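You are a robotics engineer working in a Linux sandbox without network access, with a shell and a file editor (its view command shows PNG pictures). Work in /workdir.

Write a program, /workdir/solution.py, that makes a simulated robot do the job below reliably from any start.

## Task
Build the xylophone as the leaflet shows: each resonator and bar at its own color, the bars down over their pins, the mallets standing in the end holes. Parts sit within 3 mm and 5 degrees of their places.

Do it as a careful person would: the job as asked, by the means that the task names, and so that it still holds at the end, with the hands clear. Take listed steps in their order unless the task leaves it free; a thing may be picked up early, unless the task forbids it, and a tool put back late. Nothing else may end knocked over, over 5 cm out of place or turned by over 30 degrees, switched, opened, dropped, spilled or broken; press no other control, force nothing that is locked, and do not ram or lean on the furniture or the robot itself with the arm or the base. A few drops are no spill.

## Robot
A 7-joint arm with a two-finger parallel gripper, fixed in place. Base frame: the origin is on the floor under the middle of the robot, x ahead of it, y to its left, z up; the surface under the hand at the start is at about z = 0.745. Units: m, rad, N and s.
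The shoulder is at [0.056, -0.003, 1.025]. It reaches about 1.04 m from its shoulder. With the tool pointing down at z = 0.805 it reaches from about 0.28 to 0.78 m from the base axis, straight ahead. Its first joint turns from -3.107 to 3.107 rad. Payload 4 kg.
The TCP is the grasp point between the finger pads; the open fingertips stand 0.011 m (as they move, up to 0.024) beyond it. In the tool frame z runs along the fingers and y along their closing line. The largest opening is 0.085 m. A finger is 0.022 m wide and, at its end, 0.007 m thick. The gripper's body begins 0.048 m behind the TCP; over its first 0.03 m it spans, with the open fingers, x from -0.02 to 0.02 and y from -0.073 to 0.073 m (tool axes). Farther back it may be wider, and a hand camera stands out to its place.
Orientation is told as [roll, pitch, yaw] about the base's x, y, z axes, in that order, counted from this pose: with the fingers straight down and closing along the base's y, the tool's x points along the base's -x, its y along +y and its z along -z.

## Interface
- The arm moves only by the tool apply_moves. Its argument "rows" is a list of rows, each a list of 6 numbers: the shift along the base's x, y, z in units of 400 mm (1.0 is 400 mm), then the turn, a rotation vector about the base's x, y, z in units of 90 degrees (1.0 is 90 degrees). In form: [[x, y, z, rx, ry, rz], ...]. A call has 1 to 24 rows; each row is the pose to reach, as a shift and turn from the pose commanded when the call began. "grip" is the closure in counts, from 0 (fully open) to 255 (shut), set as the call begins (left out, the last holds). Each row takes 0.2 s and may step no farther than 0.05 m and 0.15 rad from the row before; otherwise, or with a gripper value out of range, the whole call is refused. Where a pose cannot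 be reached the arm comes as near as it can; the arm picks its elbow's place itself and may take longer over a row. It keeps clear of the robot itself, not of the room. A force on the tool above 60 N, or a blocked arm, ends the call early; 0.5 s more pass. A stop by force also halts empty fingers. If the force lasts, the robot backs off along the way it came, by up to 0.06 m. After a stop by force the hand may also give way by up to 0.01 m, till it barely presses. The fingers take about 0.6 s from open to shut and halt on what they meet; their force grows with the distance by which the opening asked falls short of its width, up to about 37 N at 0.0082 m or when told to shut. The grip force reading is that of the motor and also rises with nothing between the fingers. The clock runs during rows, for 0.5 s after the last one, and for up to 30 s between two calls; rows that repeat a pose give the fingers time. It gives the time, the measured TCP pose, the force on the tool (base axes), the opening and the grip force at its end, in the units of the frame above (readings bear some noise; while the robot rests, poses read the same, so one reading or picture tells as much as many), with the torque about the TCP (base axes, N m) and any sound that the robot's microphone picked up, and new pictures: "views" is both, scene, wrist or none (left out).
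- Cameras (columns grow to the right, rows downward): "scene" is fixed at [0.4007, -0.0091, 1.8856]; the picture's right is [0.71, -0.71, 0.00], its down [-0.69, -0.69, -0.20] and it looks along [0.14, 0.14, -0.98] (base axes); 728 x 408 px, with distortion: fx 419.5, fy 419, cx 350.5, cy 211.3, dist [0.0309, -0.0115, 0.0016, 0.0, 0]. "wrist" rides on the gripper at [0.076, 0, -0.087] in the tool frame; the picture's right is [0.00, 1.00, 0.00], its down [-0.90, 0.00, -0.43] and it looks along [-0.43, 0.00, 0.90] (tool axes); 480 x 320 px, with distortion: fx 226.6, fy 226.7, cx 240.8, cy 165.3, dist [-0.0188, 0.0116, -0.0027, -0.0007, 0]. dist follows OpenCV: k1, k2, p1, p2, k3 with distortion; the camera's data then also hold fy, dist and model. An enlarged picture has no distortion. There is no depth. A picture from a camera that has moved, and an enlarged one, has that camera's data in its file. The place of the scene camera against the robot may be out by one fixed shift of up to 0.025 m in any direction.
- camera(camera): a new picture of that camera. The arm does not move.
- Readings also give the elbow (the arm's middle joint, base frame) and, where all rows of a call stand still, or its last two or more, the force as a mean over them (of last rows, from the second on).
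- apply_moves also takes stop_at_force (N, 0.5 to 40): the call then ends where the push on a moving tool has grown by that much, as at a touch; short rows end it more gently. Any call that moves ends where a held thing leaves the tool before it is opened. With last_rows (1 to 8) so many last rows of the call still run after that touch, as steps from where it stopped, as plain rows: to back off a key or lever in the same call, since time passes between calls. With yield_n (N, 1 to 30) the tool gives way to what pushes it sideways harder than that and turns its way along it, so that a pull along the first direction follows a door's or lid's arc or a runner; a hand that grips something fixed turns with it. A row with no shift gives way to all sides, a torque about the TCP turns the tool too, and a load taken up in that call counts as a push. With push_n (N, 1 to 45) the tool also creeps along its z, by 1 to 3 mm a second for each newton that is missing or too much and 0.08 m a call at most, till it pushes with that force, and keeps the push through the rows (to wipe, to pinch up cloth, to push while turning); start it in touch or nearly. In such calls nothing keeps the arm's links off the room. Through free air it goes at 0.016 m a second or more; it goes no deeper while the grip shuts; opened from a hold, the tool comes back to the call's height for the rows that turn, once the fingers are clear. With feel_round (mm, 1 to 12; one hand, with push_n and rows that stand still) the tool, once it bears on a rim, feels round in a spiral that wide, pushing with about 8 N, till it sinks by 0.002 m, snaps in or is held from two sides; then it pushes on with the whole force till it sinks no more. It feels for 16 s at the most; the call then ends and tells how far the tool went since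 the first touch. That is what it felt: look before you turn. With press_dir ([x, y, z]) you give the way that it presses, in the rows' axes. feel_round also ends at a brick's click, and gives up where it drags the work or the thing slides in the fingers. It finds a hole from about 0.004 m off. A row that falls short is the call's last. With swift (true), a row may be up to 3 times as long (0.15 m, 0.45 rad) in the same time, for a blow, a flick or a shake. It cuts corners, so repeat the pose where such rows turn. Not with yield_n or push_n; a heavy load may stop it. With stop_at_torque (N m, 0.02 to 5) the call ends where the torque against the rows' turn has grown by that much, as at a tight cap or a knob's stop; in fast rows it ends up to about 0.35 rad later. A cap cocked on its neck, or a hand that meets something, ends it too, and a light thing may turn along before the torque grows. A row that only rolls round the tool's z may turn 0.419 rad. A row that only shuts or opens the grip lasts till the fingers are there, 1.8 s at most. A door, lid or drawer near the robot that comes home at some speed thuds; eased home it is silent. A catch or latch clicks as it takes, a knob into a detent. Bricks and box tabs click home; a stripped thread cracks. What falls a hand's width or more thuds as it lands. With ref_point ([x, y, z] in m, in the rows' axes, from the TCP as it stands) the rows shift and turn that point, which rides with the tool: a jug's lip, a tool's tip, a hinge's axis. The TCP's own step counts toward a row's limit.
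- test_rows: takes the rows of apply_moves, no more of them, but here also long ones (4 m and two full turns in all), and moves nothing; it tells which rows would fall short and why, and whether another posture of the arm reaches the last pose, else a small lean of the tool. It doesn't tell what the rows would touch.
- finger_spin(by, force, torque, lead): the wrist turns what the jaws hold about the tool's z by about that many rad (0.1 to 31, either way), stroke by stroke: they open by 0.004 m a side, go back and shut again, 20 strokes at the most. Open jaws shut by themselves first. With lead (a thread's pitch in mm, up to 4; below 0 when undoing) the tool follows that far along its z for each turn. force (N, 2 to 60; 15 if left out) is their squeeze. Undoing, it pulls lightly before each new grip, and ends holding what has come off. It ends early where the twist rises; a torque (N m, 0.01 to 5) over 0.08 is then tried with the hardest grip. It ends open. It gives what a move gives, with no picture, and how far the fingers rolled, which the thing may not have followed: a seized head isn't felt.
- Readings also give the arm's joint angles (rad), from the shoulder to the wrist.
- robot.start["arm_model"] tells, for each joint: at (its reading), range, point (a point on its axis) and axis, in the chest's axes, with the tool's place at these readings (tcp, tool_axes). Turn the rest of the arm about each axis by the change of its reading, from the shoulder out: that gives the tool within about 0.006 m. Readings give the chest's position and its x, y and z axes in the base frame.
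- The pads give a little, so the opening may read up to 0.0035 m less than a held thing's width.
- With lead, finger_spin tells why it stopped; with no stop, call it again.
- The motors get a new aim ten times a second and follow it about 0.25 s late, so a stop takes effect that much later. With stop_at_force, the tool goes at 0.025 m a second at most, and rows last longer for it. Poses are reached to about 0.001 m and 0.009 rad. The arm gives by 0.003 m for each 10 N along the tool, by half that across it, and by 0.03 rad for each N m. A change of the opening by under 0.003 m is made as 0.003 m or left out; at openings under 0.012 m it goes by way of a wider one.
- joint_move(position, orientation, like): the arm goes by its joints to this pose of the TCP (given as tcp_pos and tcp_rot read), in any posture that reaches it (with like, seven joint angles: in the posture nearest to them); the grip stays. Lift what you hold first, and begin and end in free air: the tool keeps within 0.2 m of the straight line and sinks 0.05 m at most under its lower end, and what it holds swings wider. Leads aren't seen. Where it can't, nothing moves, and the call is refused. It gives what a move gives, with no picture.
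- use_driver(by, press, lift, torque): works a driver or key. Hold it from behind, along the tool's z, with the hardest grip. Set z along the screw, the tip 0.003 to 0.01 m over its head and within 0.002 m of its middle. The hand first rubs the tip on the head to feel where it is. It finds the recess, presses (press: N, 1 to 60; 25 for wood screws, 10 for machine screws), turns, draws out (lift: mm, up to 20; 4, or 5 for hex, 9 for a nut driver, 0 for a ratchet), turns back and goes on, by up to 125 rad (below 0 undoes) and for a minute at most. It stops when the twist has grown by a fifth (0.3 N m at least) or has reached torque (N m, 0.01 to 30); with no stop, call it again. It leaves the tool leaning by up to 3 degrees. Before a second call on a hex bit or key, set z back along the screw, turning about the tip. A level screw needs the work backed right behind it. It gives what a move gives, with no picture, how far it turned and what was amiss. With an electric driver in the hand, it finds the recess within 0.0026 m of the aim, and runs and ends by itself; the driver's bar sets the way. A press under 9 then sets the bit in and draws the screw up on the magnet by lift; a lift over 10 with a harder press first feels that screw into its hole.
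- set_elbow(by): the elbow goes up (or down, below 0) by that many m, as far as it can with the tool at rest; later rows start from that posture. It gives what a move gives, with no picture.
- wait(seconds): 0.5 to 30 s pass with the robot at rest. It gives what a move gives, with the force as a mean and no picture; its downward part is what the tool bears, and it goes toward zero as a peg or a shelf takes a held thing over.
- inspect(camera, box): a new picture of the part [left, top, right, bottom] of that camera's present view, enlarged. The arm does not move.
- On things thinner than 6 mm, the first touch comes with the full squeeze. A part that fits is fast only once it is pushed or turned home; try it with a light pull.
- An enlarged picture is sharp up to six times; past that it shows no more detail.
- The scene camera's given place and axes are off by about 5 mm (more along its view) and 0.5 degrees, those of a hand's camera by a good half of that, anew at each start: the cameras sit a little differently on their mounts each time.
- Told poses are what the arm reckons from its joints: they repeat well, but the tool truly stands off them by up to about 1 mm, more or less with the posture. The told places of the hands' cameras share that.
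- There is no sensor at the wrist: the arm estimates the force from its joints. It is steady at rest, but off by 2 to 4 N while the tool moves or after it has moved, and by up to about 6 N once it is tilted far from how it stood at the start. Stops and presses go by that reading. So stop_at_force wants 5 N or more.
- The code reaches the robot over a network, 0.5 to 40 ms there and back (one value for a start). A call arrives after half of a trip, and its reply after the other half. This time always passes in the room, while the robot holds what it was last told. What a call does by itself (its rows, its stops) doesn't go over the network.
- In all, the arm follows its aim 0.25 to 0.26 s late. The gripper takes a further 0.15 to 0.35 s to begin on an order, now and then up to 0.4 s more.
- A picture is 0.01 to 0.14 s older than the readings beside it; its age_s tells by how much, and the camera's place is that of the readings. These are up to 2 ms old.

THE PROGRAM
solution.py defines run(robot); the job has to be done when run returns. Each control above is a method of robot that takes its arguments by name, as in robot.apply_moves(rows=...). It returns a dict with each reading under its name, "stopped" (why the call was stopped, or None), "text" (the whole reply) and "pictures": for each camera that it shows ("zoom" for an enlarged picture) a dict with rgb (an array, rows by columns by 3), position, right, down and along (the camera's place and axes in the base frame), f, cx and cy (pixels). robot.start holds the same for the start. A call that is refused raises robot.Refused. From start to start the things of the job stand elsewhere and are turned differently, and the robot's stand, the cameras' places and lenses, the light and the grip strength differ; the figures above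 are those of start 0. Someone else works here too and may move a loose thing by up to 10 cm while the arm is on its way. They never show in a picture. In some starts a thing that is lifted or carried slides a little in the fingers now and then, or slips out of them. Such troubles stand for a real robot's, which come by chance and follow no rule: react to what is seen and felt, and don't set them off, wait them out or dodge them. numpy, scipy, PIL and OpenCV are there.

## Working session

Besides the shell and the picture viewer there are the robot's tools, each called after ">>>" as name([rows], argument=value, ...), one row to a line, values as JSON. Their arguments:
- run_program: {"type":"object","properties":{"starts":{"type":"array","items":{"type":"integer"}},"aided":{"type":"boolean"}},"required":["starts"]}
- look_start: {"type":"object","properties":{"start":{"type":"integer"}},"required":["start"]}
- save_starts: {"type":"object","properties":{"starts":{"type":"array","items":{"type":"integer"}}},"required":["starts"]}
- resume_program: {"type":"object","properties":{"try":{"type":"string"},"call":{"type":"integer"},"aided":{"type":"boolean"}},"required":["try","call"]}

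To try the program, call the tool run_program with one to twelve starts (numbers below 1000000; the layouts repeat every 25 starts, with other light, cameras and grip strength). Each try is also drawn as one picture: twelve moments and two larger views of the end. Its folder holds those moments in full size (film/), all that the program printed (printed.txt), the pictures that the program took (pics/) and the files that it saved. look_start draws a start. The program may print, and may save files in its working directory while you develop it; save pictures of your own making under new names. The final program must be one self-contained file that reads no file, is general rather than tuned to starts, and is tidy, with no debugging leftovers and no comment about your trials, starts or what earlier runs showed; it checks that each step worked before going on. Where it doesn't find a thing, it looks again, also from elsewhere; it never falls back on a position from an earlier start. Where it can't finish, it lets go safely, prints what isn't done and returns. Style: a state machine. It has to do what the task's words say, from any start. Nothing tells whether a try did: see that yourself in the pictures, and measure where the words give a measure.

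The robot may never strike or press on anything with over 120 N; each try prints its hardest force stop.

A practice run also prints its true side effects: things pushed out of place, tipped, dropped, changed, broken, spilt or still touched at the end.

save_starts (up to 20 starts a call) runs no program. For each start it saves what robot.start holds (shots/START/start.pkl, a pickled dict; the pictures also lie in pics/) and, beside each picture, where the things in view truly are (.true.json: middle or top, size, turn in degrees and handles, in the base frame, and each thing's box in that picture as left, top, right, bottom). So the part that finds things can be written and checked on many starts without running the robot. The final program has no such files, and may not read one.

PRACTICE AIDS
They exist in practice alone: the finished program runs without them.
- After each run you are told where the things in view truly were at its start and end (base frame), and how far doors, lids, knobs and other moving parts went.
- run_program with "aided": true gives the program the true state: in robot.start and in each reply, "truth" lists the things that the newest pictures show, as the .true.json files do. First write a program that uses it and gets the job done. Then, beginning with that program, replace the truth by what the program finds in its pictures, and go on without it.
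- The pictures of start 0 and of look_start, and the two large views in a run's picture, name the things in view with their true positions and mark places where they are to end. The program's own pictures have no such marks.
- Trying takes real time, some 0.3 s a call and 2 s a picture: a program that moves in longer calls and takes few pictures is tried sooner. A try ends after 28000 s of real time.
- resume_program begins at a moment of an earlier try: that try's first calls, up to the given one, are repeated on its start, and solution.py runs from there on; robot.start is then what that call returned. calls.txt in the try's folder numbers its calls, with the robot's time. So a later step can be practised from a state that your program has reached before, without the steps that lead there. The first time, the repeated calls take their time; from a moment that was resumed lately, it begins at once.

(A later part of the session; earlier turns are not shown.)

```bash
cd /workdir/dev && cat src/40_parts.py
```

```text
# ================================================================ the parts
TRAY_Z = TABLE_Z + TRAY_HEIGHT
ALL_ROUND = [flat((0, 0, 0), angle) for angle in np.arange(0, 360, 15) * DEG]
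END_FOR_END = [Pose(), flat((0, 0, 0), np.pi)]
ROLLS = [Pose(R=turn(EX, angle * DEG)) for angle in (0, 90, -90, 180)]


@dataclass
class Grip:
    """Where the tool stands in a part's axes; only an exact grip will do to mount the part.

    `slant` is how the part stands to its goal as the fingers open to `release`.
    """
    pose: Pose
    width: float
    opening: float
    release: float
    cost: float
    exact: bool
    slant: Pose

    def putting(self, goal):
        return goal @ self.slant @ self.pose


def pinch(point, width, play, cost, exact=True, beyond=0.0, pitch=0, roll=0, heading=0, slack=None, slant=Pose()):
    """A grip with the fingertips `beyond` a point; the angles are in degrees."""
    R = turn(EX, roll * DEG) @ turn(EY, pitch * DEG) @ down(heading * DEG)
    tcp = np.array(point) + (beyond - tip_depth(width)) * R[:, 2]
    return Grip(Pose(tcp, R), width, width + 2 * play, width + 2 * (slack or play), cost, exact, slant)


SHUT = pinch(0 * EZ, 0, 0, 0)


class Part:
    """A piece of the kit: its shape, how it is found, how it is gripped and where it belongs.

    `pose` is where it was last seen, `seat` its pose in the frame once it is mounted, `tip` the
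    point that meets its place first and `entry` how far it goes down from there. `spins` are the
    turns that leave it the same, `rests` the ways it may lie on the table, best first.
    """
    name, note = "", None
    spins, rests, sight, squareness, anchor = [Pose()], [], 0.26, 0.4 * DEG, 0 * EZ

    def __init__(self):
        self.pose = self.seat = None
        self.lost = True
        self.setbacks = self.vain_searches = 0
        self.false_places, self.failed_grips = [], []

    def solids(self, pose=None):
        return [Box((pose or self.pose) @ box.pose, box.half, box.light and not self.seat) for box in self.boxes]

    def surface(self, pose=None, spacing=0.01):
        return np.concatenate([box.surface(spacing) for box in self.solids(pose)])

    @cached_property
    def all_grips(self):
        return sorted(self.grips(), key=lambda grip: grip.cost)

    def corners(self, pose=None, margin=0.0):
        return np.concatenate([box.grown(margin).corners() for box in self.solids(pose)])

    def clue(self, view):
        """How much each pixel looks like the part."""
        return view.paints[self.note]

    def toppled(self, survey):
        """Guesses for a part that lies level, but on the wrong side."""
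        return []

    def fallen(self, survey):
        """Guesses for a part that may lie at any height and slope; `lyings` are its poses about the
        middle of its `outline`."""
        long, wide = self.outline
        poses = [match @ Pose(shift * long * EX, turn(EY, pitch * DEG))
                 for z in np.arange(TABLE_Z + 0.012, DECK_Z + 0.06, 0.008)
                 for match in survey.search([(self.clue, slab_pattern(long, wide))], z, long + 0.014,
                                            np.arange(0, np.pi, 0.005 / long), apart=0.05)
                 for shift, pitch in product((0, -0.1, 0.1, -0.2, 0.2), (0, *range(-63, 64, 6)))]
        poses = [pose for pose in poses if pose.t[2] - long * abs(pose.R[2, 0]) > TABLE_Z]
        core = np.array([(x * long, y * wide, 0) for x in np.linspace(-1, 1, 13) for y in (-0.8, 0, 0.8)])
        chosen = []
        for index in np.argsort(-survey.fill(self.clue, np.array([pose @ core for pose in poses]))) if poses else []:
            if len(chosen) < 12 and all(np.abs(poses[index] @ core - pose @ core).max() > 0.01 for pose in chosen):
                chosen.append(poses[index])
        return [pose @ lying for pose in chosen for lying in self.lyings]

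    def likeness(self, views, pose):
        """How much of its outline has its paint."""
        if self.note is None:
            return 1.0
        masks = [view.covered_by(self.solids(pose)) * view.clear for view in views]
        painted = sum((mask * view.paints[self.note]).sum() for mask, view in zip(masks, views) if mask.any())
        return min(2.5 * painted / max(sum(mask.sum() for mask in masks), 1), 1.0)

    def doubts(self, pose):
        """How often a closer look has failed to find it there."""
        return sum(np.linalg.norm(pose.t - place) < 0.01 for place in self.false_places)

    def variants(self, pose):
        """Starts for a fit where the pose is known only roughly."""
        return [pose]

    def vicinity(self, pose):
        """Starts for a fit where the part may be some millimetres off, or more along its length."""
        near = around(pose, 4 * MM) + [pose @ Pose(along * MM * EX) for along in (-9, 9, -15, 15, -21, 21)]
        return [start for other in near for start in self.variants(other)]

    def seatings(self, goal):
        """Starts for a fit where the part should be at its place."""
        return [goal, goal.shifted(4 * MM * EZ)]

    def sits_at_place(self, seat):
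        """Whether a pose in the frame's axes is within the tolerance of a place for this part."""
        for place in self.places():
            off = place.inv @ seat
            shift = off @ self.anchor - self.anchor
            turned = off.tilt if self.spins is ALL_ROUND else min(
                np.linalg.norm(rotvec((off @ spin).R)) for spin in self.spins)
            if np.hypot(*shift[:2]) < 3 * MM and abs(shift[2]) < 4 * MM and turned < 4.5 * DEG:
                return True
        return False

    def seats(self, mounted):
        """The ways to lie at the first of its places that is still free."""
        taken = [part.seat.t for part in mounted if part.name == self.name]
        free = [place for place in self.places() if all(np.linalg.norm(place.t - t) > 0.03 for t in taken)]
        return [free[0] @ spin for spin in self.spins]

    def settled(self, pose, views):
        """The measured pose, put right by what is known of how the part lies."""
        return pose

    @property
    def askew(self):
        """Whether it lies in none of the ways in which it would stay on level ground or in a stand."""
        return max(self.nearness(self.pose, rest) for rest in [Pose(), *self.rests]) < np.cos(4 * DEG)

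    def grounded(self, pose):
        """The pose at the exact height of the table or a tray, where the part rests squarely on one."""
        for rest, ground in product(self.rests, (TABLE_Z, TRAY_Z)):
            drop = pose.t[2] - rest.t[2] - ground
            if self.nearness(pose, rest) > np.cos(0.5 * DEG) and abs(drop) < 4 * MM:
                return pose.shifted(-drop * EZ)
        return pose

    def nearness(self, pose, rest):
        """The cosine of the angle by which a pose is tipped from a rest."""
        return max(pose.R[2] @ spin.R @ rest.R[2] for spin in self.spins)

    def rested(self, pose, ground):
        """The pose, tipped into its nearest rest on level ground."""
        rest = self.rests[self.disorder(pose)]
        up = max((pose.R @ spin.R @ rest.R[2] for spin in self.spins), key=lambda up: up[2])
        return Pose([*pose.t[:2], ground + rest.t[2]], swing(up, EZ) @ pose.R)

    def disorder(self, pose):
        """The index of the rest that is nearest to a pose."""
        return int(np.argmax([self.nearness(pose, rest) for rest in self.rests]))


class Resonator(Part):
    """Its origin is the middle of the open end; z points out of it."""
    HEIGHTS = (0.080, 0.071, 0.063, 0.059, 0.053, 0.047, 0.041, 0.039)
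    COLLAR, COLLAR_HEIGHT, BODY, FOOT, BORE = 0.0160, 0.0108, 0.01245, 0.0118, 0.0111
    spins = ALL_ROUND

    def __init__(self, note):
        super().__init__()
        self.note, self.name, self.height = note, f"{COLOURS[note]} resonator", self.HEIGHTS[note]
        self.boxes = [Box.spanning((-0.9 * r, -0.9 * r, -depth), (0.9 * r, 0.9 * r, 0))
                      for r, depth in ((self.COLLAR, self.COLLAR_HEIGHT), (self.BODY, self.height))]
        self.tip, self.entry = -self.height * EZ, self.height - self.COLLAR_HEIGHT
        self.rests = [Pose(self.height * EZ), Pose((self.height / 2, 0, self.COLLAR), turn(EY, np.pi / 2)),
                      Pose(R=turn(EY, np.pi))]
        self.outline = self.height / 2, 0.0135
        self.lyings = [spin @ self.rests[1].shifted(-self.COLLAR * EZ) for spin in END_FOR_END]

    def edges(self, eye):
        neck, foot = -self.COLLAR_HEIGHT, -self.height
        body = [wall(eye, self.BODY, foot, neck - 2 * MM, 8)]
        collar = [wall(eye, self.COLLAR, neck, 0, 3)]
        steep = unit(eye)[2]
        if steep > 0.25:
            collar.append(Edges.joined([circle(0 * EZ, self.COLLAR, 28),
                                        circle(0 * EZ, self.BORE, 20, hole=True)], one_face=True))
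        else:
            collar.append(rim(eye, self.COLLAR, 0, -1, 10))
        if steep < -0.25:
            body.append(circle(foot * EZ, self.BODY, 28))
            collar = [clear_of_disc(piece, eye, self.BODY + 2 * MM, foot) for piece in collar]
        else:
            body.append(rim(eye, self.FOOT, foot, 1, 12))
            body = [clear_of_disc(piece, eye, self.COLLAR + 1 * MM, neck) for piece in body]
        return Edges.joined(collar + body)

    def guesses(self, survey):
        mouth = [(self.clue, ring_pattern((-1, self.COLLAR))),
                 (lambda view: stands_out(view.value, 21, 0.5),
                  ring_pattern((self.BORE + MM, self.COLLAR - MM), (-1, self.BORE - MM)))]
        foot = [(self.clue, ring_pattern((-1, self.BODY), (self.COLLAR + 2 * MM, self.COLLAR + 7 * MM)))]
        side = [(self.clue, slab_pattern(*self.outline))]
        for ground in (TRAY_Z, TABLE_Z):
            yield from survey.search(mouth, ground + self.height, 0.018)
            for pose in survey.search(foot, ground + self.height, 0.024):
                yield pose @ Pose(-self.height * EZ) @ self.rests[2]
        for pose in survey.search(side, TABLE_Z + 0.018, 0.056, np.arange(0, 180, 10) * DEG):
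            yield from (pose.shifted(-2 * MM * EZ) @ lying for lying in self.lyings)

    def leeway(self, pose):
        return leeway(5, 2, 2, 0) if abs(pose.R[2, 2]) > 0.7 else np.r_[[5 * MM] * 3, 6 * DEG, 6 * DEG, 0]

    def settled(self, pose, views):
        axis = pose.R[:, 2]
        if abs(axis[2]) > np.cos(4 * DEG):
            return Pose(pose.t, self.rests[0 if axis[2] > 0 else 2].R)
        return Pose(pose.t, turn(EZ, bearing(axis)) @ turn(EY, pose.tilt))

    def grips(self):
        collar, body = 2 * self.COLLAR, 2 * self.BODY
        yield pinch(-0.0085 * EZ, collar, 0.006, 0)
        yield pinch(-0.0085 * EZ, collar, 0.003, 1)
        yield pinch(self.tip + 0.015 * EZ, body, 0.007, 1, False, pitch=180)
        for heading in (0, 180):
            yield pinch(-0.006 * EZ, collar, 0.005, 2, True, 0, -15, 0, heading)
            for (depth, cost), pitch, (play, low) in product(
                    ((max(self.height / 2, 0.023), 1), (self.height - 0.011, 2)), (90, 104, 118, 132), ((7, 7), (3, 4))):
                beyond = min(low * MM, (low + 3 - 11 * abs(np.cos(pitch * DEG))) * MM / np.sin(pitch * DEG))
                yield pinch(-depth * EZ, body, play * MM, cost + (7 - low) + (pitch - 90) / 28, False, beyond,
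                            -pitch, 0, heading)
            for pitch, cost in ((55, 2.5), (45, 3), (65, 3)):
                yield pinch(-0.005 * EZ, collar, 0.006, cost, False, 0.0085, -pitch, 0, heading)
            for beyond, cost in ((0.006, 4), (0.001, 5)):
                yield pinch(self.tip / 2, self.height, min(0.005, (0.084 - self.height) / 2), cost, False,
                            beyond, -90, 0, heading - 90)
            for pitch in (125, 135):
                yield pinch(self.tip + 0.011 * EZ, body, 0.007, 2, False, 0.007, -pitch, 0, heading)

    def places(self):
        return [Pose((NOTE_X[self.note], 0, self.COLLAR_HEIGHT))]


class Slat(Part):
    """A long part with a flat top, gripped across its width."""

    def variants(self, pose):
        return [pose @ Pose(R=turn(EX, roll * DEG)) for roll in (0, -18, 18)]

    def settled(self, pose, views):
        up = pose.R @ pose.R[2].round()
        square = np.abs(pose.R[2]).max() > np.cos(2.5 * DEG)
        return Pose(pose.t, swing(up, EZ) @ pose.R) if square else pose

    def slat_grips(self, block, places, headings):
        """Each place is an offset along the block, its cost and whether it allows an exact grip."""
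        bottom, top, width = block.bounds[0][2], block.bounds[1][2], 2 * block.half[1]
        middle = Pose((top + bottom) / 2 * EZ)
        for (offset, cost, exact), pitch, heading in product(places, (0, -15, 15, -30, 30, -45, 45), headings):
            corner, cost = 0.011 * abs(np.sin(pitch * DEG)), cost + (pitch / 15) ** 2
            for height, play, drop, extra in ((2, 3, 0, 0), (2, 2, 0, 0.5), (7.3, 2, 0, 2.3), (7.3, 2, 3, 2.4)):
                yield pinch((offset, 0, bottom + height * MM + corner), width, play * MM, cost + extra,
                            exact and abs(pitch) <= 30, 0, pitch, 0, heading, 1.3 * MM, Pose(drop * MM * EZ))
            for roll in (-10, 10, -20, 20, -30, 30):
                sine, cosine = abs(np.sin(roll * DEG)), np.cos(roll * DEG)
                lift = (width * sine + (top - bottom) * (cosine - 1)) / 2
                slant = middle @ Pose(lift * EZ, turn(EX, -roll * DEG)) @ middle.inv
                shallow = [((0.0008 - corner) / np.cos(pitch * DEG), 2.5)] * (abs(roll) == 10)
                for beyond, extra in ((0.0045 + lift - corner, 0), (0.004 - corner / 2, 2), *shallow):
                    yield pinch(middle.t + offset * EX, width * cosine + (top - bottom) * sine, 3 * MM,
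                                cost + abs(roll) / 4 + extra, False, beyond, pitch, roll, heading, slant=slant)


class Bar(Slat):
    """Its origin is its middle; x points to the top of its letter and z out of that face."""
    LENGTHS = (0.180, 0.170, 0.160, 0.156, 0.147, 0.139, 0.131, 0.128)
    WIDTH, THICKNESS, HOLE = 0.026, 0.013, 0.0035

    def __init__(self, note):
        super().__init__()
        self.note, self.name = note, f"{COLOURS[note]} bar"
        self.half = np.array([self.LENGTHS[note], self.WIDTH, self.THICKNESS]) / 2
        self.boxes = [Box(Pose(), self.half, light=True)]
        top = self.half[2] * EZ
        self.tip, self.entry = -top, Rail.PIN_HEIGHT
        on_end = [Pose(R=turn(EY, side * np.pi / 2)) for side in (-1, 1)]
        self.rests = [way.shifted(np.abs(way.R[2]) @ self.half * EZ) for way in ROLLS[:1] + on_end + ROLLS[1:]]
        self.outline, self.lyings = self.half[:2], [Pose(-top / 2), ROLLS[1]]
        self.face = Edges.joined([oblong(top, self.half, (20, 7)),
                                  *(circle(top + side * RAIL_Y * EX, self.HOLE, 10, hole=True)
                                    for side in (-1, 1))], one_face=True)

    def edges(self, eye):
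        """The face that shows broadest and its sides; the far border of a mere sliver stands for both."""
        roll = max(ROLLS, key=lambda roll: eye @ roll.R[:, 2] * np.abs(self.half @ roll.R[:, 1]))
        eye, half = eye @ roll.R, np.abs(self.half @ roll.R)
        face = self.face if half[1] > half[2] else oblong(half[2] * EZ, half, (20, 5))
        side = -(unit(eye - face.points) * face.inward).sum(axis=1) * 2 * half[2]
        return Edges.joined([face[(side < 0) | (side > 2.5 * MM)], flanks(eye, half, -half[2], (14, 7))]).placed(roll)

    def guesses(self, survey):
        top = [(self.clue, slab_pattern(*self.outline))]
        for pose in survey.search(top, TRAY_Z + 0.011, self.half[0] + 0.014, np.arange(0, 180, 3) * DEG,
                                  apart=0.05):
            yield pose.shifted(self.tip)

    def toppled(self, survey):
        edge = [(self.clue, slab_pattern(self.half[0], self.half[2], halo=0.01))]
        for ground in (TABLE_Z, TRAY_Z):
            for pose in survey.search(edge, ground + self.half[1], self.half[0] + 0.014, np.arange(0, 180, 3) * DEG):
                yield pose @ ROLLS[1]

    def leeway(self, pose):
        return np.r_[5 * MM, 5 * MM, 5 * MM, 10 * DEG, 3 * DEG, 3 * DEG]

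    def settled(self, pose, views):
        """The letter tells which way round it lies; where a blank face shows, it is on the other."""
        pose = super().settled(pose, views)
        ways = [pose @ roll @ spin for roll in (ROLLS[0], ROLLS[3]) for spin in END_FOR_END]
        return max(ways, key=lambda way: self.letter_match(views, way))

    def letter_match(self, views, pose):
        """How well the letter matches, from 0 to 1; between a letter and a blank where no view shows it."""
        glyph = np.float32([[".+#".index(mark) for mark in row.split()[self.note % 7]]
                            for row in LETTERS.strip().splitlines()])
        glyph = cv2.GaussianBlur(cv2.resize(np.pad(glyph, 2), None, fx=4, fy=4), (0, 0), 1)
        field = grid_on(pose @ Pose(-self.tip), (0.014, 0.009), 0.25 * MM)
        matches, weights = [], []
        for view in views:
            facing = unit(view.camera.t - pose.t) @ pose.R[:, 2]
            if facing > 0.3 and view.sees(field[::16, ::16]).all():
                patch = np.ascontiguousarray(view.read(view.project(field), view.lab)[::-1, ::-1, 0].T)
                matches.append(np.abs(cv2.matchTemplate(patch, glyph, cv2.TM_CCOEFF_NORMED)).max())
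                weights.append(facing / view.pixel_size(pose.t) ** 2)
        return np.average(matches, weights=weights) if matches else 0.7

    def grips(self):
        """It can be taken on any side. Slanting grips at its ends turn it over, by standing it on end."""
        places = [(offset, abs(offset) / 0.015, abs(offset) < 0.03) for offset in (0, -0.025, 0.025, -0.048, 0.048)]
        for roll in ROLLS:
            long, wide, high = half = np.abs(self.half @ roll.R)
            slanting = [pinch((end * (long - 0.025), 0, 2 * MM - high + 0.011 * np.sin(pitch * DEG)), 2 * wide,
                              play * MM, 6 - play / 4 + (pitch != 45), False, 0, end * pitch, 0, heading)
                        for end, heading, pitch, play in product((-1, 1), (0, 180), (45, 32, 58), (8, 3))]
            for grip in [*self.slat_grips(Box(Pose(), half), places, (0, 180)), *slanting]:
                yield replace(grip, pose=roll @ grip.pose, slant=roll @ grip.slant @ roll.inv,
                              exact=grip.exact and roll is ROLLS[0])

    def places(self):
        return [flat((NOTE_X[self.note], 0, Rail.HEIGHT + self.half[2]), np.pi / 2)]

    def seats(self, mounted):
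        """It goes where the pins of the mounted rails stand."""
        front, back = sorted((rail.seat @ (NOTE_X[self.note] * np.sign(rail.seat.R[0, 0]) * EX)
                              for rail in mounted if isinstance(rail, Rail)), key=lambda pin: pin[1])
        return [flat([*(front + back)[:2] / 2, Rail.HEIGHT + self.half[2]], bearing(back - front))]


class Rail(Slat):
    """Its origin is the middle of the felt; x runs along it and z along the pins."""
    HALF, FELT_HALF = (0.1665, 0.008), (0.153, 0.006)
    HEIGHT, FELT, PIN, PIN_HEIGHT, HOLE = 0.016, 0.0025, 0.00175, 0.020, 0.0035
    name, spins, sight, squareness = "pin rail", END_FOR_END, 0.42, 0.12 * DEG
    tip, entry, rests = -HEIGHT * EZ, DOWEL_HEIGHT, [Pose(HEIGHT * EZ), ROLLS[1].shifted(HALF[1] * EZ)]
    outline, lyings = FELT_HALF, [Pose()]

    def __init__(self):
        super().__init__()
        long, wide = self.HALF
        self.boxes = [Box.spanning((-long, -wide, -self.HEIGHT), (long, wide, 0))]
        self.boxes += [Box.spanning((x - self.PIN, -self.PIN, 0), (x + self.PIN, self.PIN, self.PIN_HEIGHT))
                       for x in NOTE_X]
        self.wood = Box.spanning((-long, -wide, -self.HEIGHT), (long, wide, -self.FELT))
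        self.face = oblong(0 * EZ, self.FELT_HALF, (32, 5))
        self.holes = [circle(side * DOWEL_X * EX - self.FELT * EZ, self.HOLE, 8, hole=True) for side in (-1, 1)]

    def edges(self, eye):
        pins = Edges.joined([wall(eye, self.PIN, 3 * MM, self.PIN_HEIGHT - 3 * MM, 3, x * EX) for x in NOTE_X])
        if eye[2] > abs(eye[1]) / 2:
            return Edges.joined([self.face, *self.holes, pins, flanks(eye, self.HALF, -self.HEIGHT, (20, 3))])
        rolled, half = self.wood.pose @ ROLLS[1 if eye[1] < 0 else 2], self.wood.half[[0, 2, 1]]
        side = [oblong(half[2] * EZ, half, (28, 5)), flanks(rolled.inv @ eye, half, -half[2], (14, 3))]
        return Edges.joined([Edges.joined(side).placed(rolled), pins[~self.wood.hides(eye, pins.points)]])

    def clue(self, view):
        return stands_out(view.value * (1 - view.saturation), 15, 0.3)

    def guesses(self, survey):
        felt = [(self.clue, slab_pattern(*self.outline))]
        return survey.search(felt, TRAY_Z + 0.011, 0.17, np.arange(0, 180, 1.5) * DEG)

    def toppled(self, survey):
        side = [(lambda view: view.dark_brown, slab_pattern(*self.HALF))]
        for ground in (TABLE_Z, TRAY_Z):
            for match in survey.search(side, ground + self.HALF[1], 0.18, np.arange(0, 180, 1.5) * DEG, count=3):
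                yield from (match @ roll @ self.wood.pose.inv for roll in ROLLS[1:3])

    def leeway(self, pose):
        return np.r_[6 * MM, 5 * MM, 5 * MM, 10 * DEG, 2 * DEG, 2 * DEG]

    def grips(self):
        """Gripped toward one end, that end stays in the camera's view. On its side, it is taken by two pins."""
        yield from self.slat_grips(self.boxes[0], ((0.076, 0, True), (0, 3, False)), (0,))
        pitch = NOTE_X[1] - NOTE_X[0]
        for x, roll, heading in product(np.arange(-3, 4) * pitch, (45, 58, 70, 90), (-90, 90)):
            point = (x, 0.011 * np.cos(roll * DEG) + 1.5 * MM - self.HALF[1], 0.011 * np.sin(roll * DEG) + 3 * MM)
            yield pinch(point, pitch + 2 * self.PIN, 5 * MM, 4 + abs(x) / 0.03 + roll / 45, False, 0, 0, -roll, heading)

    def places(self):
        return [Pose((0, side * RAIL_Y, self.HEIGHT)) for side in (1, -1)]


class Mallet(Part):
    """Its origin is the middle of its head; z points away from the shaft.

    The shaft has PLAY in its hole; the head may stand SWAY off the hole's axis.
    """
    HEAD, SHAFT, LENGTH, CHAMFER, PLAY, SWAY = 0.0124, 0.004, 0.180, 0.0025, 0.001, 0.004
    name, spins, sight = "mallet", ALL_ROUND, 0.30
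    tip, entry = -LENGTH * EZ, 0.036
    anchor = tip + entry / 2 * EZ
    rests = [Pose((LENGTH / 2, 0, HEAD), turn(EY, np.arccos((HEAD - SHAFT) / LENGTH)))]

    def __init__(self):
        super().__init__()
        self.boxes = [Box(Pose(), np.full(3, 0.85 * self.HEAD)),
                      Box.spanning((-self.SHAFT, -self.SHAFT, -self.LENGTH), (self.SHAFT, self.SHAFT, 0))]

    def edges(self, eye):
        facing = Pose(R=swing(EZ, unit(eye)))
        share = self.HEAD / np.linalg.norm(eye)
        head = circle(self.HEAD * share * EZ, self.HEAD * np.sqrt(1 - share ** 2), 32).placed(facing)
        end = (rim(eye, self.SHAFT, self.CHAMFER - self.LENGTH, 1, 10) if unit(eye - self.tip)[2] > 0.9
               else rim(eye, self.SHAFT - self.CHAMFER / 2, -self.LENGTH, 1, 10))
        shaft = Edges.joined([wall(eye, self.SHAFT, self.CHAMFER - self.LENGTH, -self.HEAD, 18), end])
        aside = np.linalg.norm(np.cross(unit(eye - shaft.points), shaft.points), axis=1)
        return Edges.joined([head, shaft[aside > self.HEAD + 2 * MM]])

    def leanings(self, pose, pivot):
        return [pose] + [pose @ Pose(pivot, turn(level(angle * DEG), lean * DEG)) @ Pose(-pivot)
                         for lean, step in ((1.6, 60), (3.2, 30)) for angle in range(0, 360, step)]

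    def variants(self, pose):
        return self.leanings(pose, 0 * EZ) if pose.tilt < 10 * DEG else [pose]

    def seatings(self, goal):
        return self.leanings(goal, self.anchor)

    def clue(self, view):
        return -stands_out(view.value, 61, 0.6)

    def heads(self, survey, z, count):
        spot = ring_pattern((-1, self.HEAD), (self.HEAD + 2 * MM, self.HEAD + 7 * MM))
        return survey.search([(self.clue, spot)], z, 0.022, count=count)

    def guesses(self, survey):
        return self.heads(survey, TRAY_Z + self.LENGTH, 16)

    def fallen(self, survey):
        return [Pose(head.t, swing(EZ, -self.shaft_from(head.t, survey.views)))
                for z in np.arange(TABLE_Z + self.HEAD, DECK_Z + 0.08, 0.012) for head in self.heads(survey, z, 4)]

    def shaft_from(self, head, views):
        """The direction from a head in which the views show a thin stick most plainly."""
        slopes, headings = np.meshgrid(np.arange(-40, 41, 2.5) * DEG, np.arange(0, 360, 1.5) * DEG)
        ways = np.column_stack([np.cos(slopes.ravel()) * f(headings.ravel()) for f in (np.cos, np.sin)]
                               + [np.sin(slopes.ravel())])
        ways = ways[(head + self.LENGTH * ways)[:, 2] > TABLE_Z - 0.005]
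        points = head + ways[:, None] * np.linspace(0.025, 0.97 * self.LENGTH, 12)[:, None]
        score = np.zeros(len(ways))
        for view in views:
            if view.frames(head, 0):
                aside = 1.7 * self.SHAFT * unit(np.cross(ways, view.camera.t - head))[:, None]
                left, middle, right = (view.read(view.project(points + k * aside), view.lab) for k in (-1, 0, 1))
                score += np.minimum(np.minimum(np.linalg.norm(middle - left, axis=2),
                                               np.linalg.norm(middle - right, axis=2)), 10).mean(axis=1)
        return ways[score.argmax()]

    def leeway(self, pose):
        return leeway(5, 4, 3, 0)

    def settled(self, pose, views):
        return Pose(pose.t, swing(EZ, pose.R[:, 2]) if pose.tilt < 30 * DEG
                    else turn(EZ, bearing(pose.R[:, 2])) @ turn(EY, pose.tilt))

    def grips(self):
        """At the pitches of the exact grips, the camera sees the tip past the head."""
        for pitch, beyond, cost in ((0, 10, 0), (12, 10, 1), (-12, 10, 2), (24, 10, 4), (35, 4, 8), (-57, 6, 9)):
            yield pinch(0 * EZ, 2 * self.HEAD, 0.008, cost, True, beyond * MM, pitch)
        for pitch, heading in product((-90, -80, -100, -70, -110), (0, 180)):
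            for (play, beyond), skew in product(((8, 8), (4, 4)), (0, -25, 25, -45, 45)):
                yield pinch(0 * EZ, 2 * self.HEAD, play * MM, 4 - beyond / 4 + abs(skew) / 15, False,
                            beyond * MM, pitch, 0, heading + skew)
            for along in (0.04, 0.08, 0.12, 0.16):
                yield pinch(-along * EZ, 2 * self.SHAFT, 0.005, 3 + along / 0.03, False, 0.003, pitch, 0, heading)

    def places(self):
        return [Pose((side * END_HOLE_X, 0, self.LENGTH - self.entry)) for side in (-1, 1)]
```

```bash
cd /workdir/dev && cat src/30_frame.py src/50_scene.py src/60_plan.py
```

```text
# ================================================================ finding the frame
def deck_edges(notes):
    """The colour marks of the notes, and the dark blocks at the ends of the deck."""
    marks = [oblong(np.array([NOTE_X[n], side * MARK_Y, 0]), MARK_HALF, (5, 2)) for n in notes for side in (-1, 1)]
    middle, half = (FRAME_HALF[0] + DECK_HALF[0]) / 2, ((FRAME_HALF[0] - DECK_HALF[0]) / 2, DECK_HALF[1])
    blocks = [Edges.joined([oblong(side * middle * EX, half, (4, 12)),
                            circle(side * END_HOLE_X * EX, END_HOLE_RADIUS, 8, hole=True)], one_face=True)
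              for side in (-1, 1)]
    return Edges.joined(marks + blocks)


def search_frame(view, near, half, bars):
    """The best match of the deck's colours near a point: its score and the frame's pose.

    The notes of the mounted `bars` show those in place of their marks.
    """
    step = 3 * MM
    ground = grid_on(flat([*near[:2], DECK_Z]), (half, half), step)
    local = grid_on(Pose(), (0.18, 0.18), step)
    paints = (to_lab([PAINT])[0] - to_lab([[DECK_WOOD]])[0])[:, 1:]
    reach = np.zeros(8)
    reach[[bar.note for bar in bars]] = [bar.half[0] for bar in bars]
    layers = []
    for z, notes in ((0.0, reach == 0), (Rail.HEIGHT + Bar.THICKNESS, reach > 0)):
        if notes.any():
            chroma = view.read(view.project(ground + z * EZ), view.lab[..., 1:] * view.clear[..., None])
            layers.append((chroma - cv2.blur(chroma, (15, 15)), notes))
    best = (-1.0, None)
    for yaw in np.arange(0, 360, 3) * DEG:
        x, y, _ = np.moveaxis(flat((0, 0, 0), yaw).inv @ local, -1, 0)
        note = np.abs(x[..., None] - NOTE_X).argmin(axis=-1)
        painted = (np.abs(x - NOTE_X[note]) < MARK_HALF[0]) & (
            (np.abs(np.abs(y) - MARK_Y) < MARK_HALF[1]) | (np.abs(y) < reach[note]))
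        pattern = cv2.GaussianBlur(paints[note] * painted[..., None], (0, 0), 0.8)
        pattern -= cv2.blur(pattern, (15, 15))
        deck = (np.abs(x) < DECK_HALF[0]) & (np.abs(y) < np.maximum(reach[note], 0.03) + 0.015)
        match = power = 0
        for chroma, notes in layers:
            field = np.float32(deck & notes[note])
            match += cv2.matchTemplate(chroma, pattern * field[..., None], cv2.TM_CCORR)
            power += cv2.matchTemplate((chroma ** 2).sum(axis=2) + 4, field, cv2.TM_CCORR)
        score = match / np.sqrt(power * (pattern[deck] ** 2).sum())
        row, column = np.unravel_index(score.argmax(), score.shape)
        if score[row, column] > best[0]:
            middle = len(local) // 2
            best = (float(score[row, column]), flat(ground[row + middle, column + middle], yaw))
    return best


def calibrate(mount, tools, sightings, frame):
    """The camera's true mount, the frame's pose and the largest miss that is left, from the
    frame's pose in the camera at each tool pose."""
    corners = np.array([(x, y, 0) for x in (-0.14, 0.14) for y in (-0.03, 0.03)])

    def misses(x):
        true_mount, true_frame = mount.nudged(x[:6]), frame.nudged(np.r_[x[6:9], 0, 0, x[9]])
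        gaps = [(tool @ true_mount @ seen) @ corners - true_frame @ corners
                for tool, seen in zip(tools, sightings)]
        return np.r_[np.ravel(gaps) / (0.7 * MM), x[:3] / (4 * MM), x[3:6] / (0.6 * DEG),
                     (true_frame.t[2] - DECK_Z) / (1 * MM)]

    x = least_squares(misses, np.zeros(10), loss="soft_l1", x_scale=MM).x
    worst = np.abs(misses(x)[:-7]).max() * 0.7 * MM
    return mount.nudged(x[:6]), frame.nudged(np.r_[x[6:9], 0, 0, x[9]]), worst


# ================================================================ the scene
TABLE = Box.spanning((-2, -2, 0), (2, 2, TABLE_Z))


class Scene:
    """What is known of the table: the frame, the parts, and what else stands there."""

    def __init__(self):
        self.frame = None
        self.steps = [[Resonator(n) for n in range(4)], [Resonator(n) for n in range(4, 8)],
                      [Rail(), Rail()], [Bar(n) for n in range(4)], [Bar(n) for n in range(4, 8)],
                      [Mallet(), Mallet()]]
        self.parts = [part for step in self.steps for part in step]
        self.trays, self.racks, self.fixtures = [], [], []
        self.bare = self.bare_index = None

    @property
    def mounted(self):
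        return [part for part in self.parts if part.seat]

    @property
    def loose(self):
        return [part for part in self.parts if not part.seat]

    @property
    def step(self):
        """The parts of the leaflet's first step that is not done."""
        return next((step for step in self.steps if not all(part.seat for part in step)), [])

    def set_frame(self, pose):
        self.frame = pose
        for part in self.mounted:
            part.pose = pose @ part.seat

    def frame_box(self):
        long, wide = FRAME_HALF
        return Box.spanning((-long, -wide, -DECK_HEIGHT), (long, wide, 0)).placed(self.frame)

    def obstacles(self, *without):
        return [TABLE, self.frame_box(), *self.trays, *self.racks, *self.fixtures,
                *(box for part in self.parts if part.pose and part not in without for box in part.solids())]

    def neighbours(self, part):
        """The loose parts close to a part, the nearest first."""
        body = part.surface()
        gaps = {other: clearance(body, other.solids(), enough=0.06)
                for other in self.loose if other is not part and not other.lost}
        return sorted((other for other in gaps if gaps[other] < 0.06), key=gaps.get)

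    def room_at(self, points):
        """How far the bare table reaches around each point."""
        return self.bare[self.bare_index.query(points[:, :2])[1], 2]

    @property
    def bars(self):
        return [part for part in self.mounted if isinstance(part, Bar)]

    def frame_edges(self, kinds):
        """The deck's edges, and the top faces of the mounted parts of some kinds."""
        faces = [part.face.placed(part.seat) for part in self.mounted if isinstance(part, kinds)]
        return Edges.joined([deck_edges(set(range(8)) - {bar.note for bar in self.bars}), *faces])

    def screens(self, without):
        """What may hide a part."""
        solids = [box for part in self.parts if not part.lost and part is not without for box in part.solids()]
        return [self.frame_box().grown(-1.5 * MM), *(box.grown(-0.3 * MM) for box in solids)]

    def fit_frame(self, view, starts, sigma, kinds=Rail):
        edges, eye = self.frame_edges(kinds), starts[0].inv @ view.camera.t
        for part in self.mounted:
            for box in part.solids(part.seat):
                edges = edges[~box.grown(-0.3 * MM).hides(eye, edges.points)]
        screens = [box for part in self.loose if part.pose and not part.lost for box in part.solids()]
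        return best_fit([view], lambda _: edges, starts, sigma, 3 * MM, screens, enough=0.75)

    def confirm(self, views, part):
        """Measures a part anew as far as the views show it; it is lost where they show it gone."""
        found = best_fit(views, part.edges, part.seatings(part.pose), part.leeway(part.pose) / 2, 3 * MM,
                         self.screens(part), enough=0.6)
        if found.count > 40 and found.support < 0.45 or part.seat and found.count > 40 and not part.sits_at_place(self.frame.inv @ found.pose): log("  doubt", part.name, found.support, found.count, part.pose.inv @ found.pose)  #D
        if found.count > 40 and any(view.frames(part.corners(), 5).all() for view in views):
            if found.support < 0.4 or part.seat and not part.sits_at_place(self.frame.inv @ found.pose):
                part.lost, part.seat = True, None
            elif found.support > 0.6 and not part.seat:
                part.pose = part.settled(found.pose, [])

    def search(self, survey, part):
        """Looks for a lost part in a survey: where it would stand, then where it may have fallen."""
        shape = part.edges(np.array([0.1, 0.1, 0.4])).points
        kin = [other for other in self.parts if not other.lost and other.note == part.note]
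        taken = [box.grown(3 * MM) for other in kin for box in other.solids()]
        solid = [TABLE, self.frame_box(), *self.trays, *(box for other in kin for box in other.solids())]

        def merit(found):
            doubts = part.doubts(found.pose)
            doubts += max(np.linalg.norm(found.pose.t - SHOULDER) - REACH[1] - WRIST_TO_TCP + 0.08, 0) / 0.02
            if not part.sits_at_place(self.frame.inv @ found.pose):
                points = found.pose @ shape
                doubts += 20 * np.mean(np.min([box.distance(points) for box in solid], axis=0) < -3.5 * MM)
            return (found.support * part.likeness(survey.views, found.pose) * 0.8 ** doubts
                    * min(found.count / (1.5 * len(shape)), 1))

        def fits(starts):
            return [fit(survey.views, part.edges, start, part.leeway(start), 4 * MM, [self.frame_box().grown(-2 * MM)])
                    for start in starts]

        def likely(guesses):
            starts = [guess for guess in guesses if part.likeness(survey.views, guess) > 0.2]
            ranked = sorted(zip(fits(starts), starts), key=lambda pair: -merit(pair[0]))
            return [other for first, start in ranked[:6] for other in [first, *fits(part.variants(start)[1:])]]

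        found = likely([*part.guesses(survey)] + [part.pose] * bool(part.pose))
        if max(map(merit, found), default=0) < 0.65:
            found += likely(part.toppled(survey))
        if (part.setbacks or part.pose or part.vain_searches) and max(map(merit, found), default=0) < 0.65:
            found += likely(part.fallen(survey) + part.fallen(survey.with_only(taken)))
        best = max(found, key=merit, default=None)
        if best and best.support < 0.6:
            best = max([best, *fits(part.vicinity(best.pose))], key=merit)
        log("  search", part.name, best and (round(best.support, 2), best.count, round(merit(best), 2), best.pose))  #D
        part.vain_searches += 1
        if best and merit(best) > max(0.5 - 0.07 * part.vain_searches, 0.15):
            part.pose, part.lost, part.vain_searches = part.settled(best.pose, survey.views), False, 0
            survey.pass_over([box.grown(3 * MM) for box in part.solids()])

    def revise(self, survey):
        """Sees whether the loose parts are still where they were, and searches for the others."""
        for part in self.loose:
            if not part.lost:
                self.confirm(survey.views, part)
        survey.pass_over([box.grown(3 * MM) for part in self.parts if not part.lost for box in part.solids()])
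        for kind, part in product((Bar, Rail, Mallet, Resonator), self.parts):
            if part.lost and isinstance(part, kind):
                self.search(survey, part)

    def take_in(self, views):
        """Finds the fixtures and all loose parts in views of the whole table."""
        survey = Survey(views, self.frame @ Pose((0, 0.02, 0)), (0.62, 0.40), [self.frame_box()])
        self.read_table(survey)
        self.revise(survey)
        self.racks = self.racks or self.find_racks()
        for part in self.loose:
            if isinstance(part, Mallet) and not part.lost and part.pose.tilt < 10 * DEG:
                self.fixtures.append(Box(Pose(part.pose @ part.tip, self.frame.R), np.array([0.03, 0.02, 0.033])))

    def find_racks(self):
        """The rack, known by the resonators that stand in the pattern of its holes."""
        feet = [part.pose @ part.tip for part in self.loose if isinstance(part, Resonator) and not part.lost]
        holes = np.array(list(product(np.arange(4) - 1.5, (-0.5, 0.5), [0]))) * (*RACK_PITCH, 0)
        for tray, foot, hole in product(self.trays, feet, holes):
            rack = Pose(np.r_[foot[:2], TRAY_Z], tray.pose.R) @ Pose(-hole)
            if np.sum(cKDTree(feet).query(rack @ holes)[0] < 0.008) > 6:
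                return [Box(rack, np.r_[RACK_HALF, RACK_HEIGHT])]
        return []

    def read_table(self, survey):
        """Finds the trays, the leaflet and the bare table by their colours."""
        def leaflet(x, y):
            foot = np.abs(x) < LEAFLET_HALF
            return contrast(foot & (np.abs(y - 0.01) < 0.01), foot & (np.abs(y + 0.012) < 0.012))

        def tray(x, y):
            return np.maximum(np.abs(x) - TRAY_HALF[0], np.abs(y) - TRAY_HALF[1])

        clues = [(lambda view: view.grey(0.17, 0.55), lambda x, y: contrast(tray(x, y) < 0)),
                 (lambda view: view.wooden,
                  lambda x, y: contrast(np.abs(tray(x, y) - 0.008) < 0.006, np.abs(tray(x, y) + 0.008) < 0.006))]
        lining = oblong(0 * EZ, TRAY_HALF, (30, 20))
        trays = [fit(survey.views, lambda eye: lining, pose, leeway(5, 0, 0, 2), 4 * MM).pose
                 for pose in survey.search(clues, TRAY_Z, 0.22, np.arange(0, 180, 2) * DEG, apart=0.2)]
        self.trays = [Box(pose.shifted(-TRAY_HEIGHT * EZ), np.r_[np.add(TRAY_HALF, 3 * MM), TRAY_HEIGHT])
                      for pose in trays]
        self.fixtures = []
        behind = Survey(survey.views, self.frame @ Pose((0, 0.26, 0)), (0.62, 0.17))
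        for foot in behind.search([(lambda view: view.grey(0.5, 1.03), leaflet)], TABLE_Z, 0.22,
                                  np.arange(-50, 51, 2) * DEG, count=1):
            sheet = Box.spanning((-LEAFLET_HALF - 0.02, 0, -0.02), (LEAFLET_HALF + 0.02, 0.1, LEAFLET_HEIGHT))
            self.fixtures.append(sheet.placed(foot @ Pose(R=turn(EX, -LEAFLET_LEAN))))
        bare = np.uint8(survey.plan(lambda view: view.wooden, TABLE_Z) > 0.45)
        room = cv2.distanceTransform(bare, cv2.DIST_L2, 5) * survey.STEP
        self.bare = np.dstack([survey.grid[..., :2], room])[::5, ::5].reshape(-1, 3)
        self.bare_index = cKDTree(self.bare[:, :2])


# ================================================================ planning
@dataclass
class Transfer:
    """A way to take a part (as turned by `spin`) and set it down at `goal`; `seat` is that goal
    in the frame's axes, or None where the part is only set down to be gripped anew."""
    grip: Grip
    spin: Pose
    goal: Pose
    seat: Pose
    cost: float


def backed_off(tool, distance):
    """The pose raised within the plane of the finger pads."""
    closing = tool.R[:, 1]
    return tool.shifted(distance * unit(EZ - closing[2] * closing))


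def effort(tool, grip, opening, rise, obstacles):
    """What it costs to come down to a pose with open fingers; infinite where that can't be done."""
    path = [backed_off(tool, share * rise) for share in (0, 0.5, 1)]
    if not (in_reach(path[0]) and in_reach(path[2])):
        return np.inf
    points, margins = hand_points(round(opening / MM))
    points = points + (tip_depth(grip.width) - tip_depth(opening)) * EZ
    pads = np.abs(points[:, 1]) < opening / 2 + 0.0075
    cost = (wrist_angles(tool)[1] / (100 * DEG)) ** 2
    for pose, wanted in zip(path, (0.003, 0.006, 0.006)):
        room = clearance(pose @ points, obstacles, margins, enough=0.015)
        if room < 0.8 * MM and (room < -3 * MM or clearance(pose @ points[pads], obstacles) < 1 * MM or clearance(
                pose @ points, [box for box in obstacles if not box.light], margins) < 0.8 * MM):
            return np.inf
        cost += max(wanted - room, 0) / (2 * MM)
    return cost


def mistrust(part, tool):
    """The added cost of a grip that is like one that has failed."""
    return 5 * sum(np.linalg.norm(failed.t - tool.t) < 0.008 and np.abs(failed.R - tool.R).max() < 0.35
                   for failed in part.failed_grips)


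def best_transfer(part, pose, goals, obstacles, mounting, useful=lambda goal: True):
    """The cheapest transfer to a useful one of the goals, each given as (cost, pose, seat)."""
    best = None
    least = min((cost for cost, _, _ in goals), default=np.inf)
    for grip in part.all_grips:
        if best and grip.cost + least >= best.cost:
            break
        if not mounting:
            grip = replace(grip, release=max(grip.release, min(grip.width + 0.014, 0.085)))
        elif not grip.exact:
            continue
        takes = [(effort(tool, grip, grip.opening, HOVER, obstacles) + mistrust(part, tool), spin) for spin in part.spins
                 for tool in [pose @ spin @ grip.pose] if gripping(tool)]
        take, spin = min(takes, key=lambda entry: entry[0], default=(np.inf, None))
        rise = HOVER / 2 + (part.entry if mounting else 0)
        for cost, goal, seat in sorted(goals, key=lambda entry: entry[0]):
            cost += grip.cost + take
            if cost >= (best.cost if best else np.inf):
                break
            if gripping(grip.putting(goal)):
                cost += effort(grip.putting(goal), grip, grip.release, rise, obstacles)
                if cost < (best.cost if best else np.inf) and useful(goal):
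                    best = Transfer(grip, spin, goal, seat, cost)
    return best


def gripping(tool):
    """Whether the fingers point downward and close across a roughly level line."""
    return tool.R[2, 2] < -0.3 and abs(tool.R[2, 1]) < 0.6


def stopovers(scene, part, rest):
    """Goals on the bare table for a part to lie in one of its rests.

    The room in front of the frame is kept for the parts that are due; others stay near their places.
    """
    wish, others = scene.frame @ np.array([0, -0.18, 0]), scene.obstacles(part)[1:]
    if part not in scene.step:
        wish = part.pose.t
        others += [box.grown(0.04) for other in scene.step if other.pose for box in other.solids()]
    spots = scene.bare[(scene.bare[:, 2] > 0.035) & (np.hypot(*(scene.bare - SHOULDER).T[:2]) < 0.82)]
    ground = spots * (1, 1, 0) + TABLE_Z * EZ
    spots = spots[np.min([box.distance(ground) for box in others], axis=0) > 0.035]
    costs = np.linalg.norm(spots[:, :2] - wish[:2], axis=1) / 0.05 + np.maximum(0.08 - spots[:, 2], 0) / 0.02
    chosen = []
    for index in np.argsort(costs):
        if len(chosen) < 40 and all(np.linalg.norm(spots[index, :2] - spots[other, :2]) > 0.06 for other in chosen):
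            chosen.append(index)
    goals = []
    for index, spin in product(chosen, ALL_ROUND[::2]):
        goal = flat([*spots[index, :2], TABLE_Z], scene.frame.yaw) @ spin @ rest
        body = part.surface(goal, 0.02)
        if scene.room_at(body).min() > 0.015 and clearance(body, others) > 0.02:
            goals.append((costs[index], goal, None))
    return goals


def plan_transfer(scene, part, pose=None, foresight=True):
    """The next transfer toward the part's seat: straight there, or by way of the table.

    A part that is not yet due only goes to the table.
    """
    @lru_cache(None)
    def leads_on(goal):
        return not (foresight and due) or plan_transfer(scene, part, part.settled(goal, []), False) is not None

    pose, obstacles, due = pose or part.pose, scene.obstacles(part), part in scene.step
    seats = [(0.0, scene.frame @ seat, seat) for seat in (part.seats(scene.mounted) if due else [])]
    transfer = best_transfer(part, pose, seats, obstacles, True)
    for rest in part.rests[:part.disorder(pose) + foresight]:
        transfer = transfer or best_transfer(part, pose, stopovers(scene, part, rest), obstacles, False, leads_on)
    return transfer


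def plan_shelving(scene, part, grip):
    """The best goal on the table for a part that is held by this grip, or None."""
    obstacles = scene.obstacles(part)[1:]
    for rest in part.rests:
        options = [(cost + effort(grip.putting(goal), grip, grip.release, HOVER, obstacles), goal)
                   for cost, spot, _ in stopovers(scene, part, rest) for spin in part.spins
                   for goal in [spot @ spin] if gripping(grip.putting(goal))]
        cost, goal = min(options, key=lambda option: option[0], default=(np.inf, None))
        if cost < np.inf:
            return goal
    return None


def grippable(part, pose, obstacles):
    return any(effort(tool, grip, grip.opening, HOVER, obstacles) < np.inf for grip in part.all_grips
               for spin in part.spins for tool in [pose @ spin @ grip.pose] if gripping(tool))


def plan_clearing(scene, part):
    """A loose neighbour that keeps the fingers from the part and can be taken away, or None."""
    def freed(*without):
        return grippable(part, part.pose, scene.obstacles(part, *without))

    near = scene.neighbours(part)[:4]
    if freed() or not freed(*near):
        return None
    return next((other for other in sorted(near, key=lambda other: not freed(other))
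                 if plan_transfer(scene, other)), None)


def touches(part, obstacles):
    """Poses in which the shut fingertips can press on the part's ridge, best first."""
    box = max(part.solids(), key=lambda box: box.half.max())
    axis, long = box.pose.R[:, box.half.argmax()], box.half.max()
    ridge = box.pose.t + (box.bounds[1][2] - box.pose.t[2] - long * abs(axis[2])) * EZ
    options = []
    for share, heading, lean in product((0, -0.5, 0.5, -1, 1), np.arange(0, 360, 30), np.arange(-45, 46, 15)):
        R = down(heading * DEG, np.cross(level(heading * DEG), EZ) * lean * DEG)
        lowest = R @ (-0.011 * np.sign(R[2, 0].round(3)), 0, tip_depth(0))
        tool = Pose(ridge + share * (long - 0.015) * axis - lowest, R)
        options.append((effort(tool, SHUT, 0, HOVER, obstacles) + 6 * abs(share) + abs(lean) / 20, tool))
    return [tool for cost, tool in sorted(options, key=lambda option: option[0]) if cost < np.inf]


def free_shifts(scene, part, obstacles):
    """The ways in which the part can slide, as (shift, pose at the end, room there), shortest first."""
    body = part.surface()
    bottom = body[:, 2].min()
    walls = [box for box in obstacles if box.bounds[1][2] > bottom + 0.005]
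    floors = [box for box in obstacles if box.bounds[1][2] <= bottom + 0.005]
    known = [box.grown(0.015) for box in scene.trays + part.solids()]
    tightest = min(clearance(body, walls), 0) - 1 * MM
    ways = sorted(map(level, np.arange(0, 360, 10) * DEG), key=lambda way: way @ (part.pose.t - SHOULDER))
    for distance, way in product((0.02, 0.04, 0.07, 0.11, 0.16, 0.22), ways):
        rooms = [clearance(body + along * way, walls) for along in np.arange(distance, 0, -0.007)]
        shadow = (body + distance * way) * (1, 1, 0)
        strange = (scene.room_at(shadow) == 0) & np.all([box.distance(shadow + TRAY_Z * EZ) > 0 for box in known], axis=0)
        ground = max((box.bounds[1][2] for box in floors if box.distance(shadow + box.pose.t * EZ).min() < 0), default=0)
        if min(rooms) > tightest and strange.mean() < 0.1 and ground > bottom - 0.025:
            yield distance * way, part.rested(part.pose.shifted(distance * way), ground), rooms[0]


def plan_drag(scene, part):
    """A touch and a shift that bring the part to where it can be gripped, else to the most room."""
    obstacles = scene.obstacles(part)
    tools, best, most = touches(part, obstacles)[:60], None, 0.0
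    for shift, pose, room in free_shifts(scene, part, obstacles):
        tool = next((tool for tool in tools if all(effort(tool.shifted(share * shift), SHUT, 0, HOVER, obstacles) < np.inf
                                                   for share in (1, 0.5, 0.75, 0.25))), None)
        if tool and all(grippable(part, pose.shifted(miss * unit(shift)), obstacles) for miss in (-0.008, 0.004)):
            return tool, shift
        if tool and room > most:
            best, most = (tool, shift), room
    return best


def plan_path(start, target, points, margins, obstacles):
    """Rows to the target by the lowest way over the obstacles, arched where no level one will do."""
    best, most = None, -np.inf
    for arch, rise in product((0, 0.08), np.arange(0, 0.34, 0.03)):
        z = min(start.t[2], target.t[2]) + rise
        up, over = (within_reach(pose.shifted((z - pose.t[2]) * EZ)) if z > pose.t[2] else pose
                    for pose in (start, target))
        across = between(up, over)
        across[:-1] = [within_reach(pose.shifted(arch * np.sin(np.pi * index / len(across)) * EZ))
                       for index, pose in enumerate(across[:-1], 1)]
        descent = between(over, target) if over is not target else []
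        room = np.inf
        for pose in across + descent:
            aside = min(np.linalg.norm((pose.t - end.t)[:2]) + 0.2 * np.linalg.norm(rotvec(pose.R @ end.R.T))
                        for end in (start, target))
            room = min(room, clearance(pose @ points, obstacles, margins) - min(0.002 + aside / 2, 0.02))
        if room > most + 1 * MM:
            best, most = [up] * (up is not start) + across + descent, room
        if room > 0:
            break
    log("  path", len(best), "room", most / MM, "top", max(p.t[2] for p in best)) if most < 0 else None  #D
    return chain(start, *((pose, 0.045) for pose in best), twist=0.14)
```

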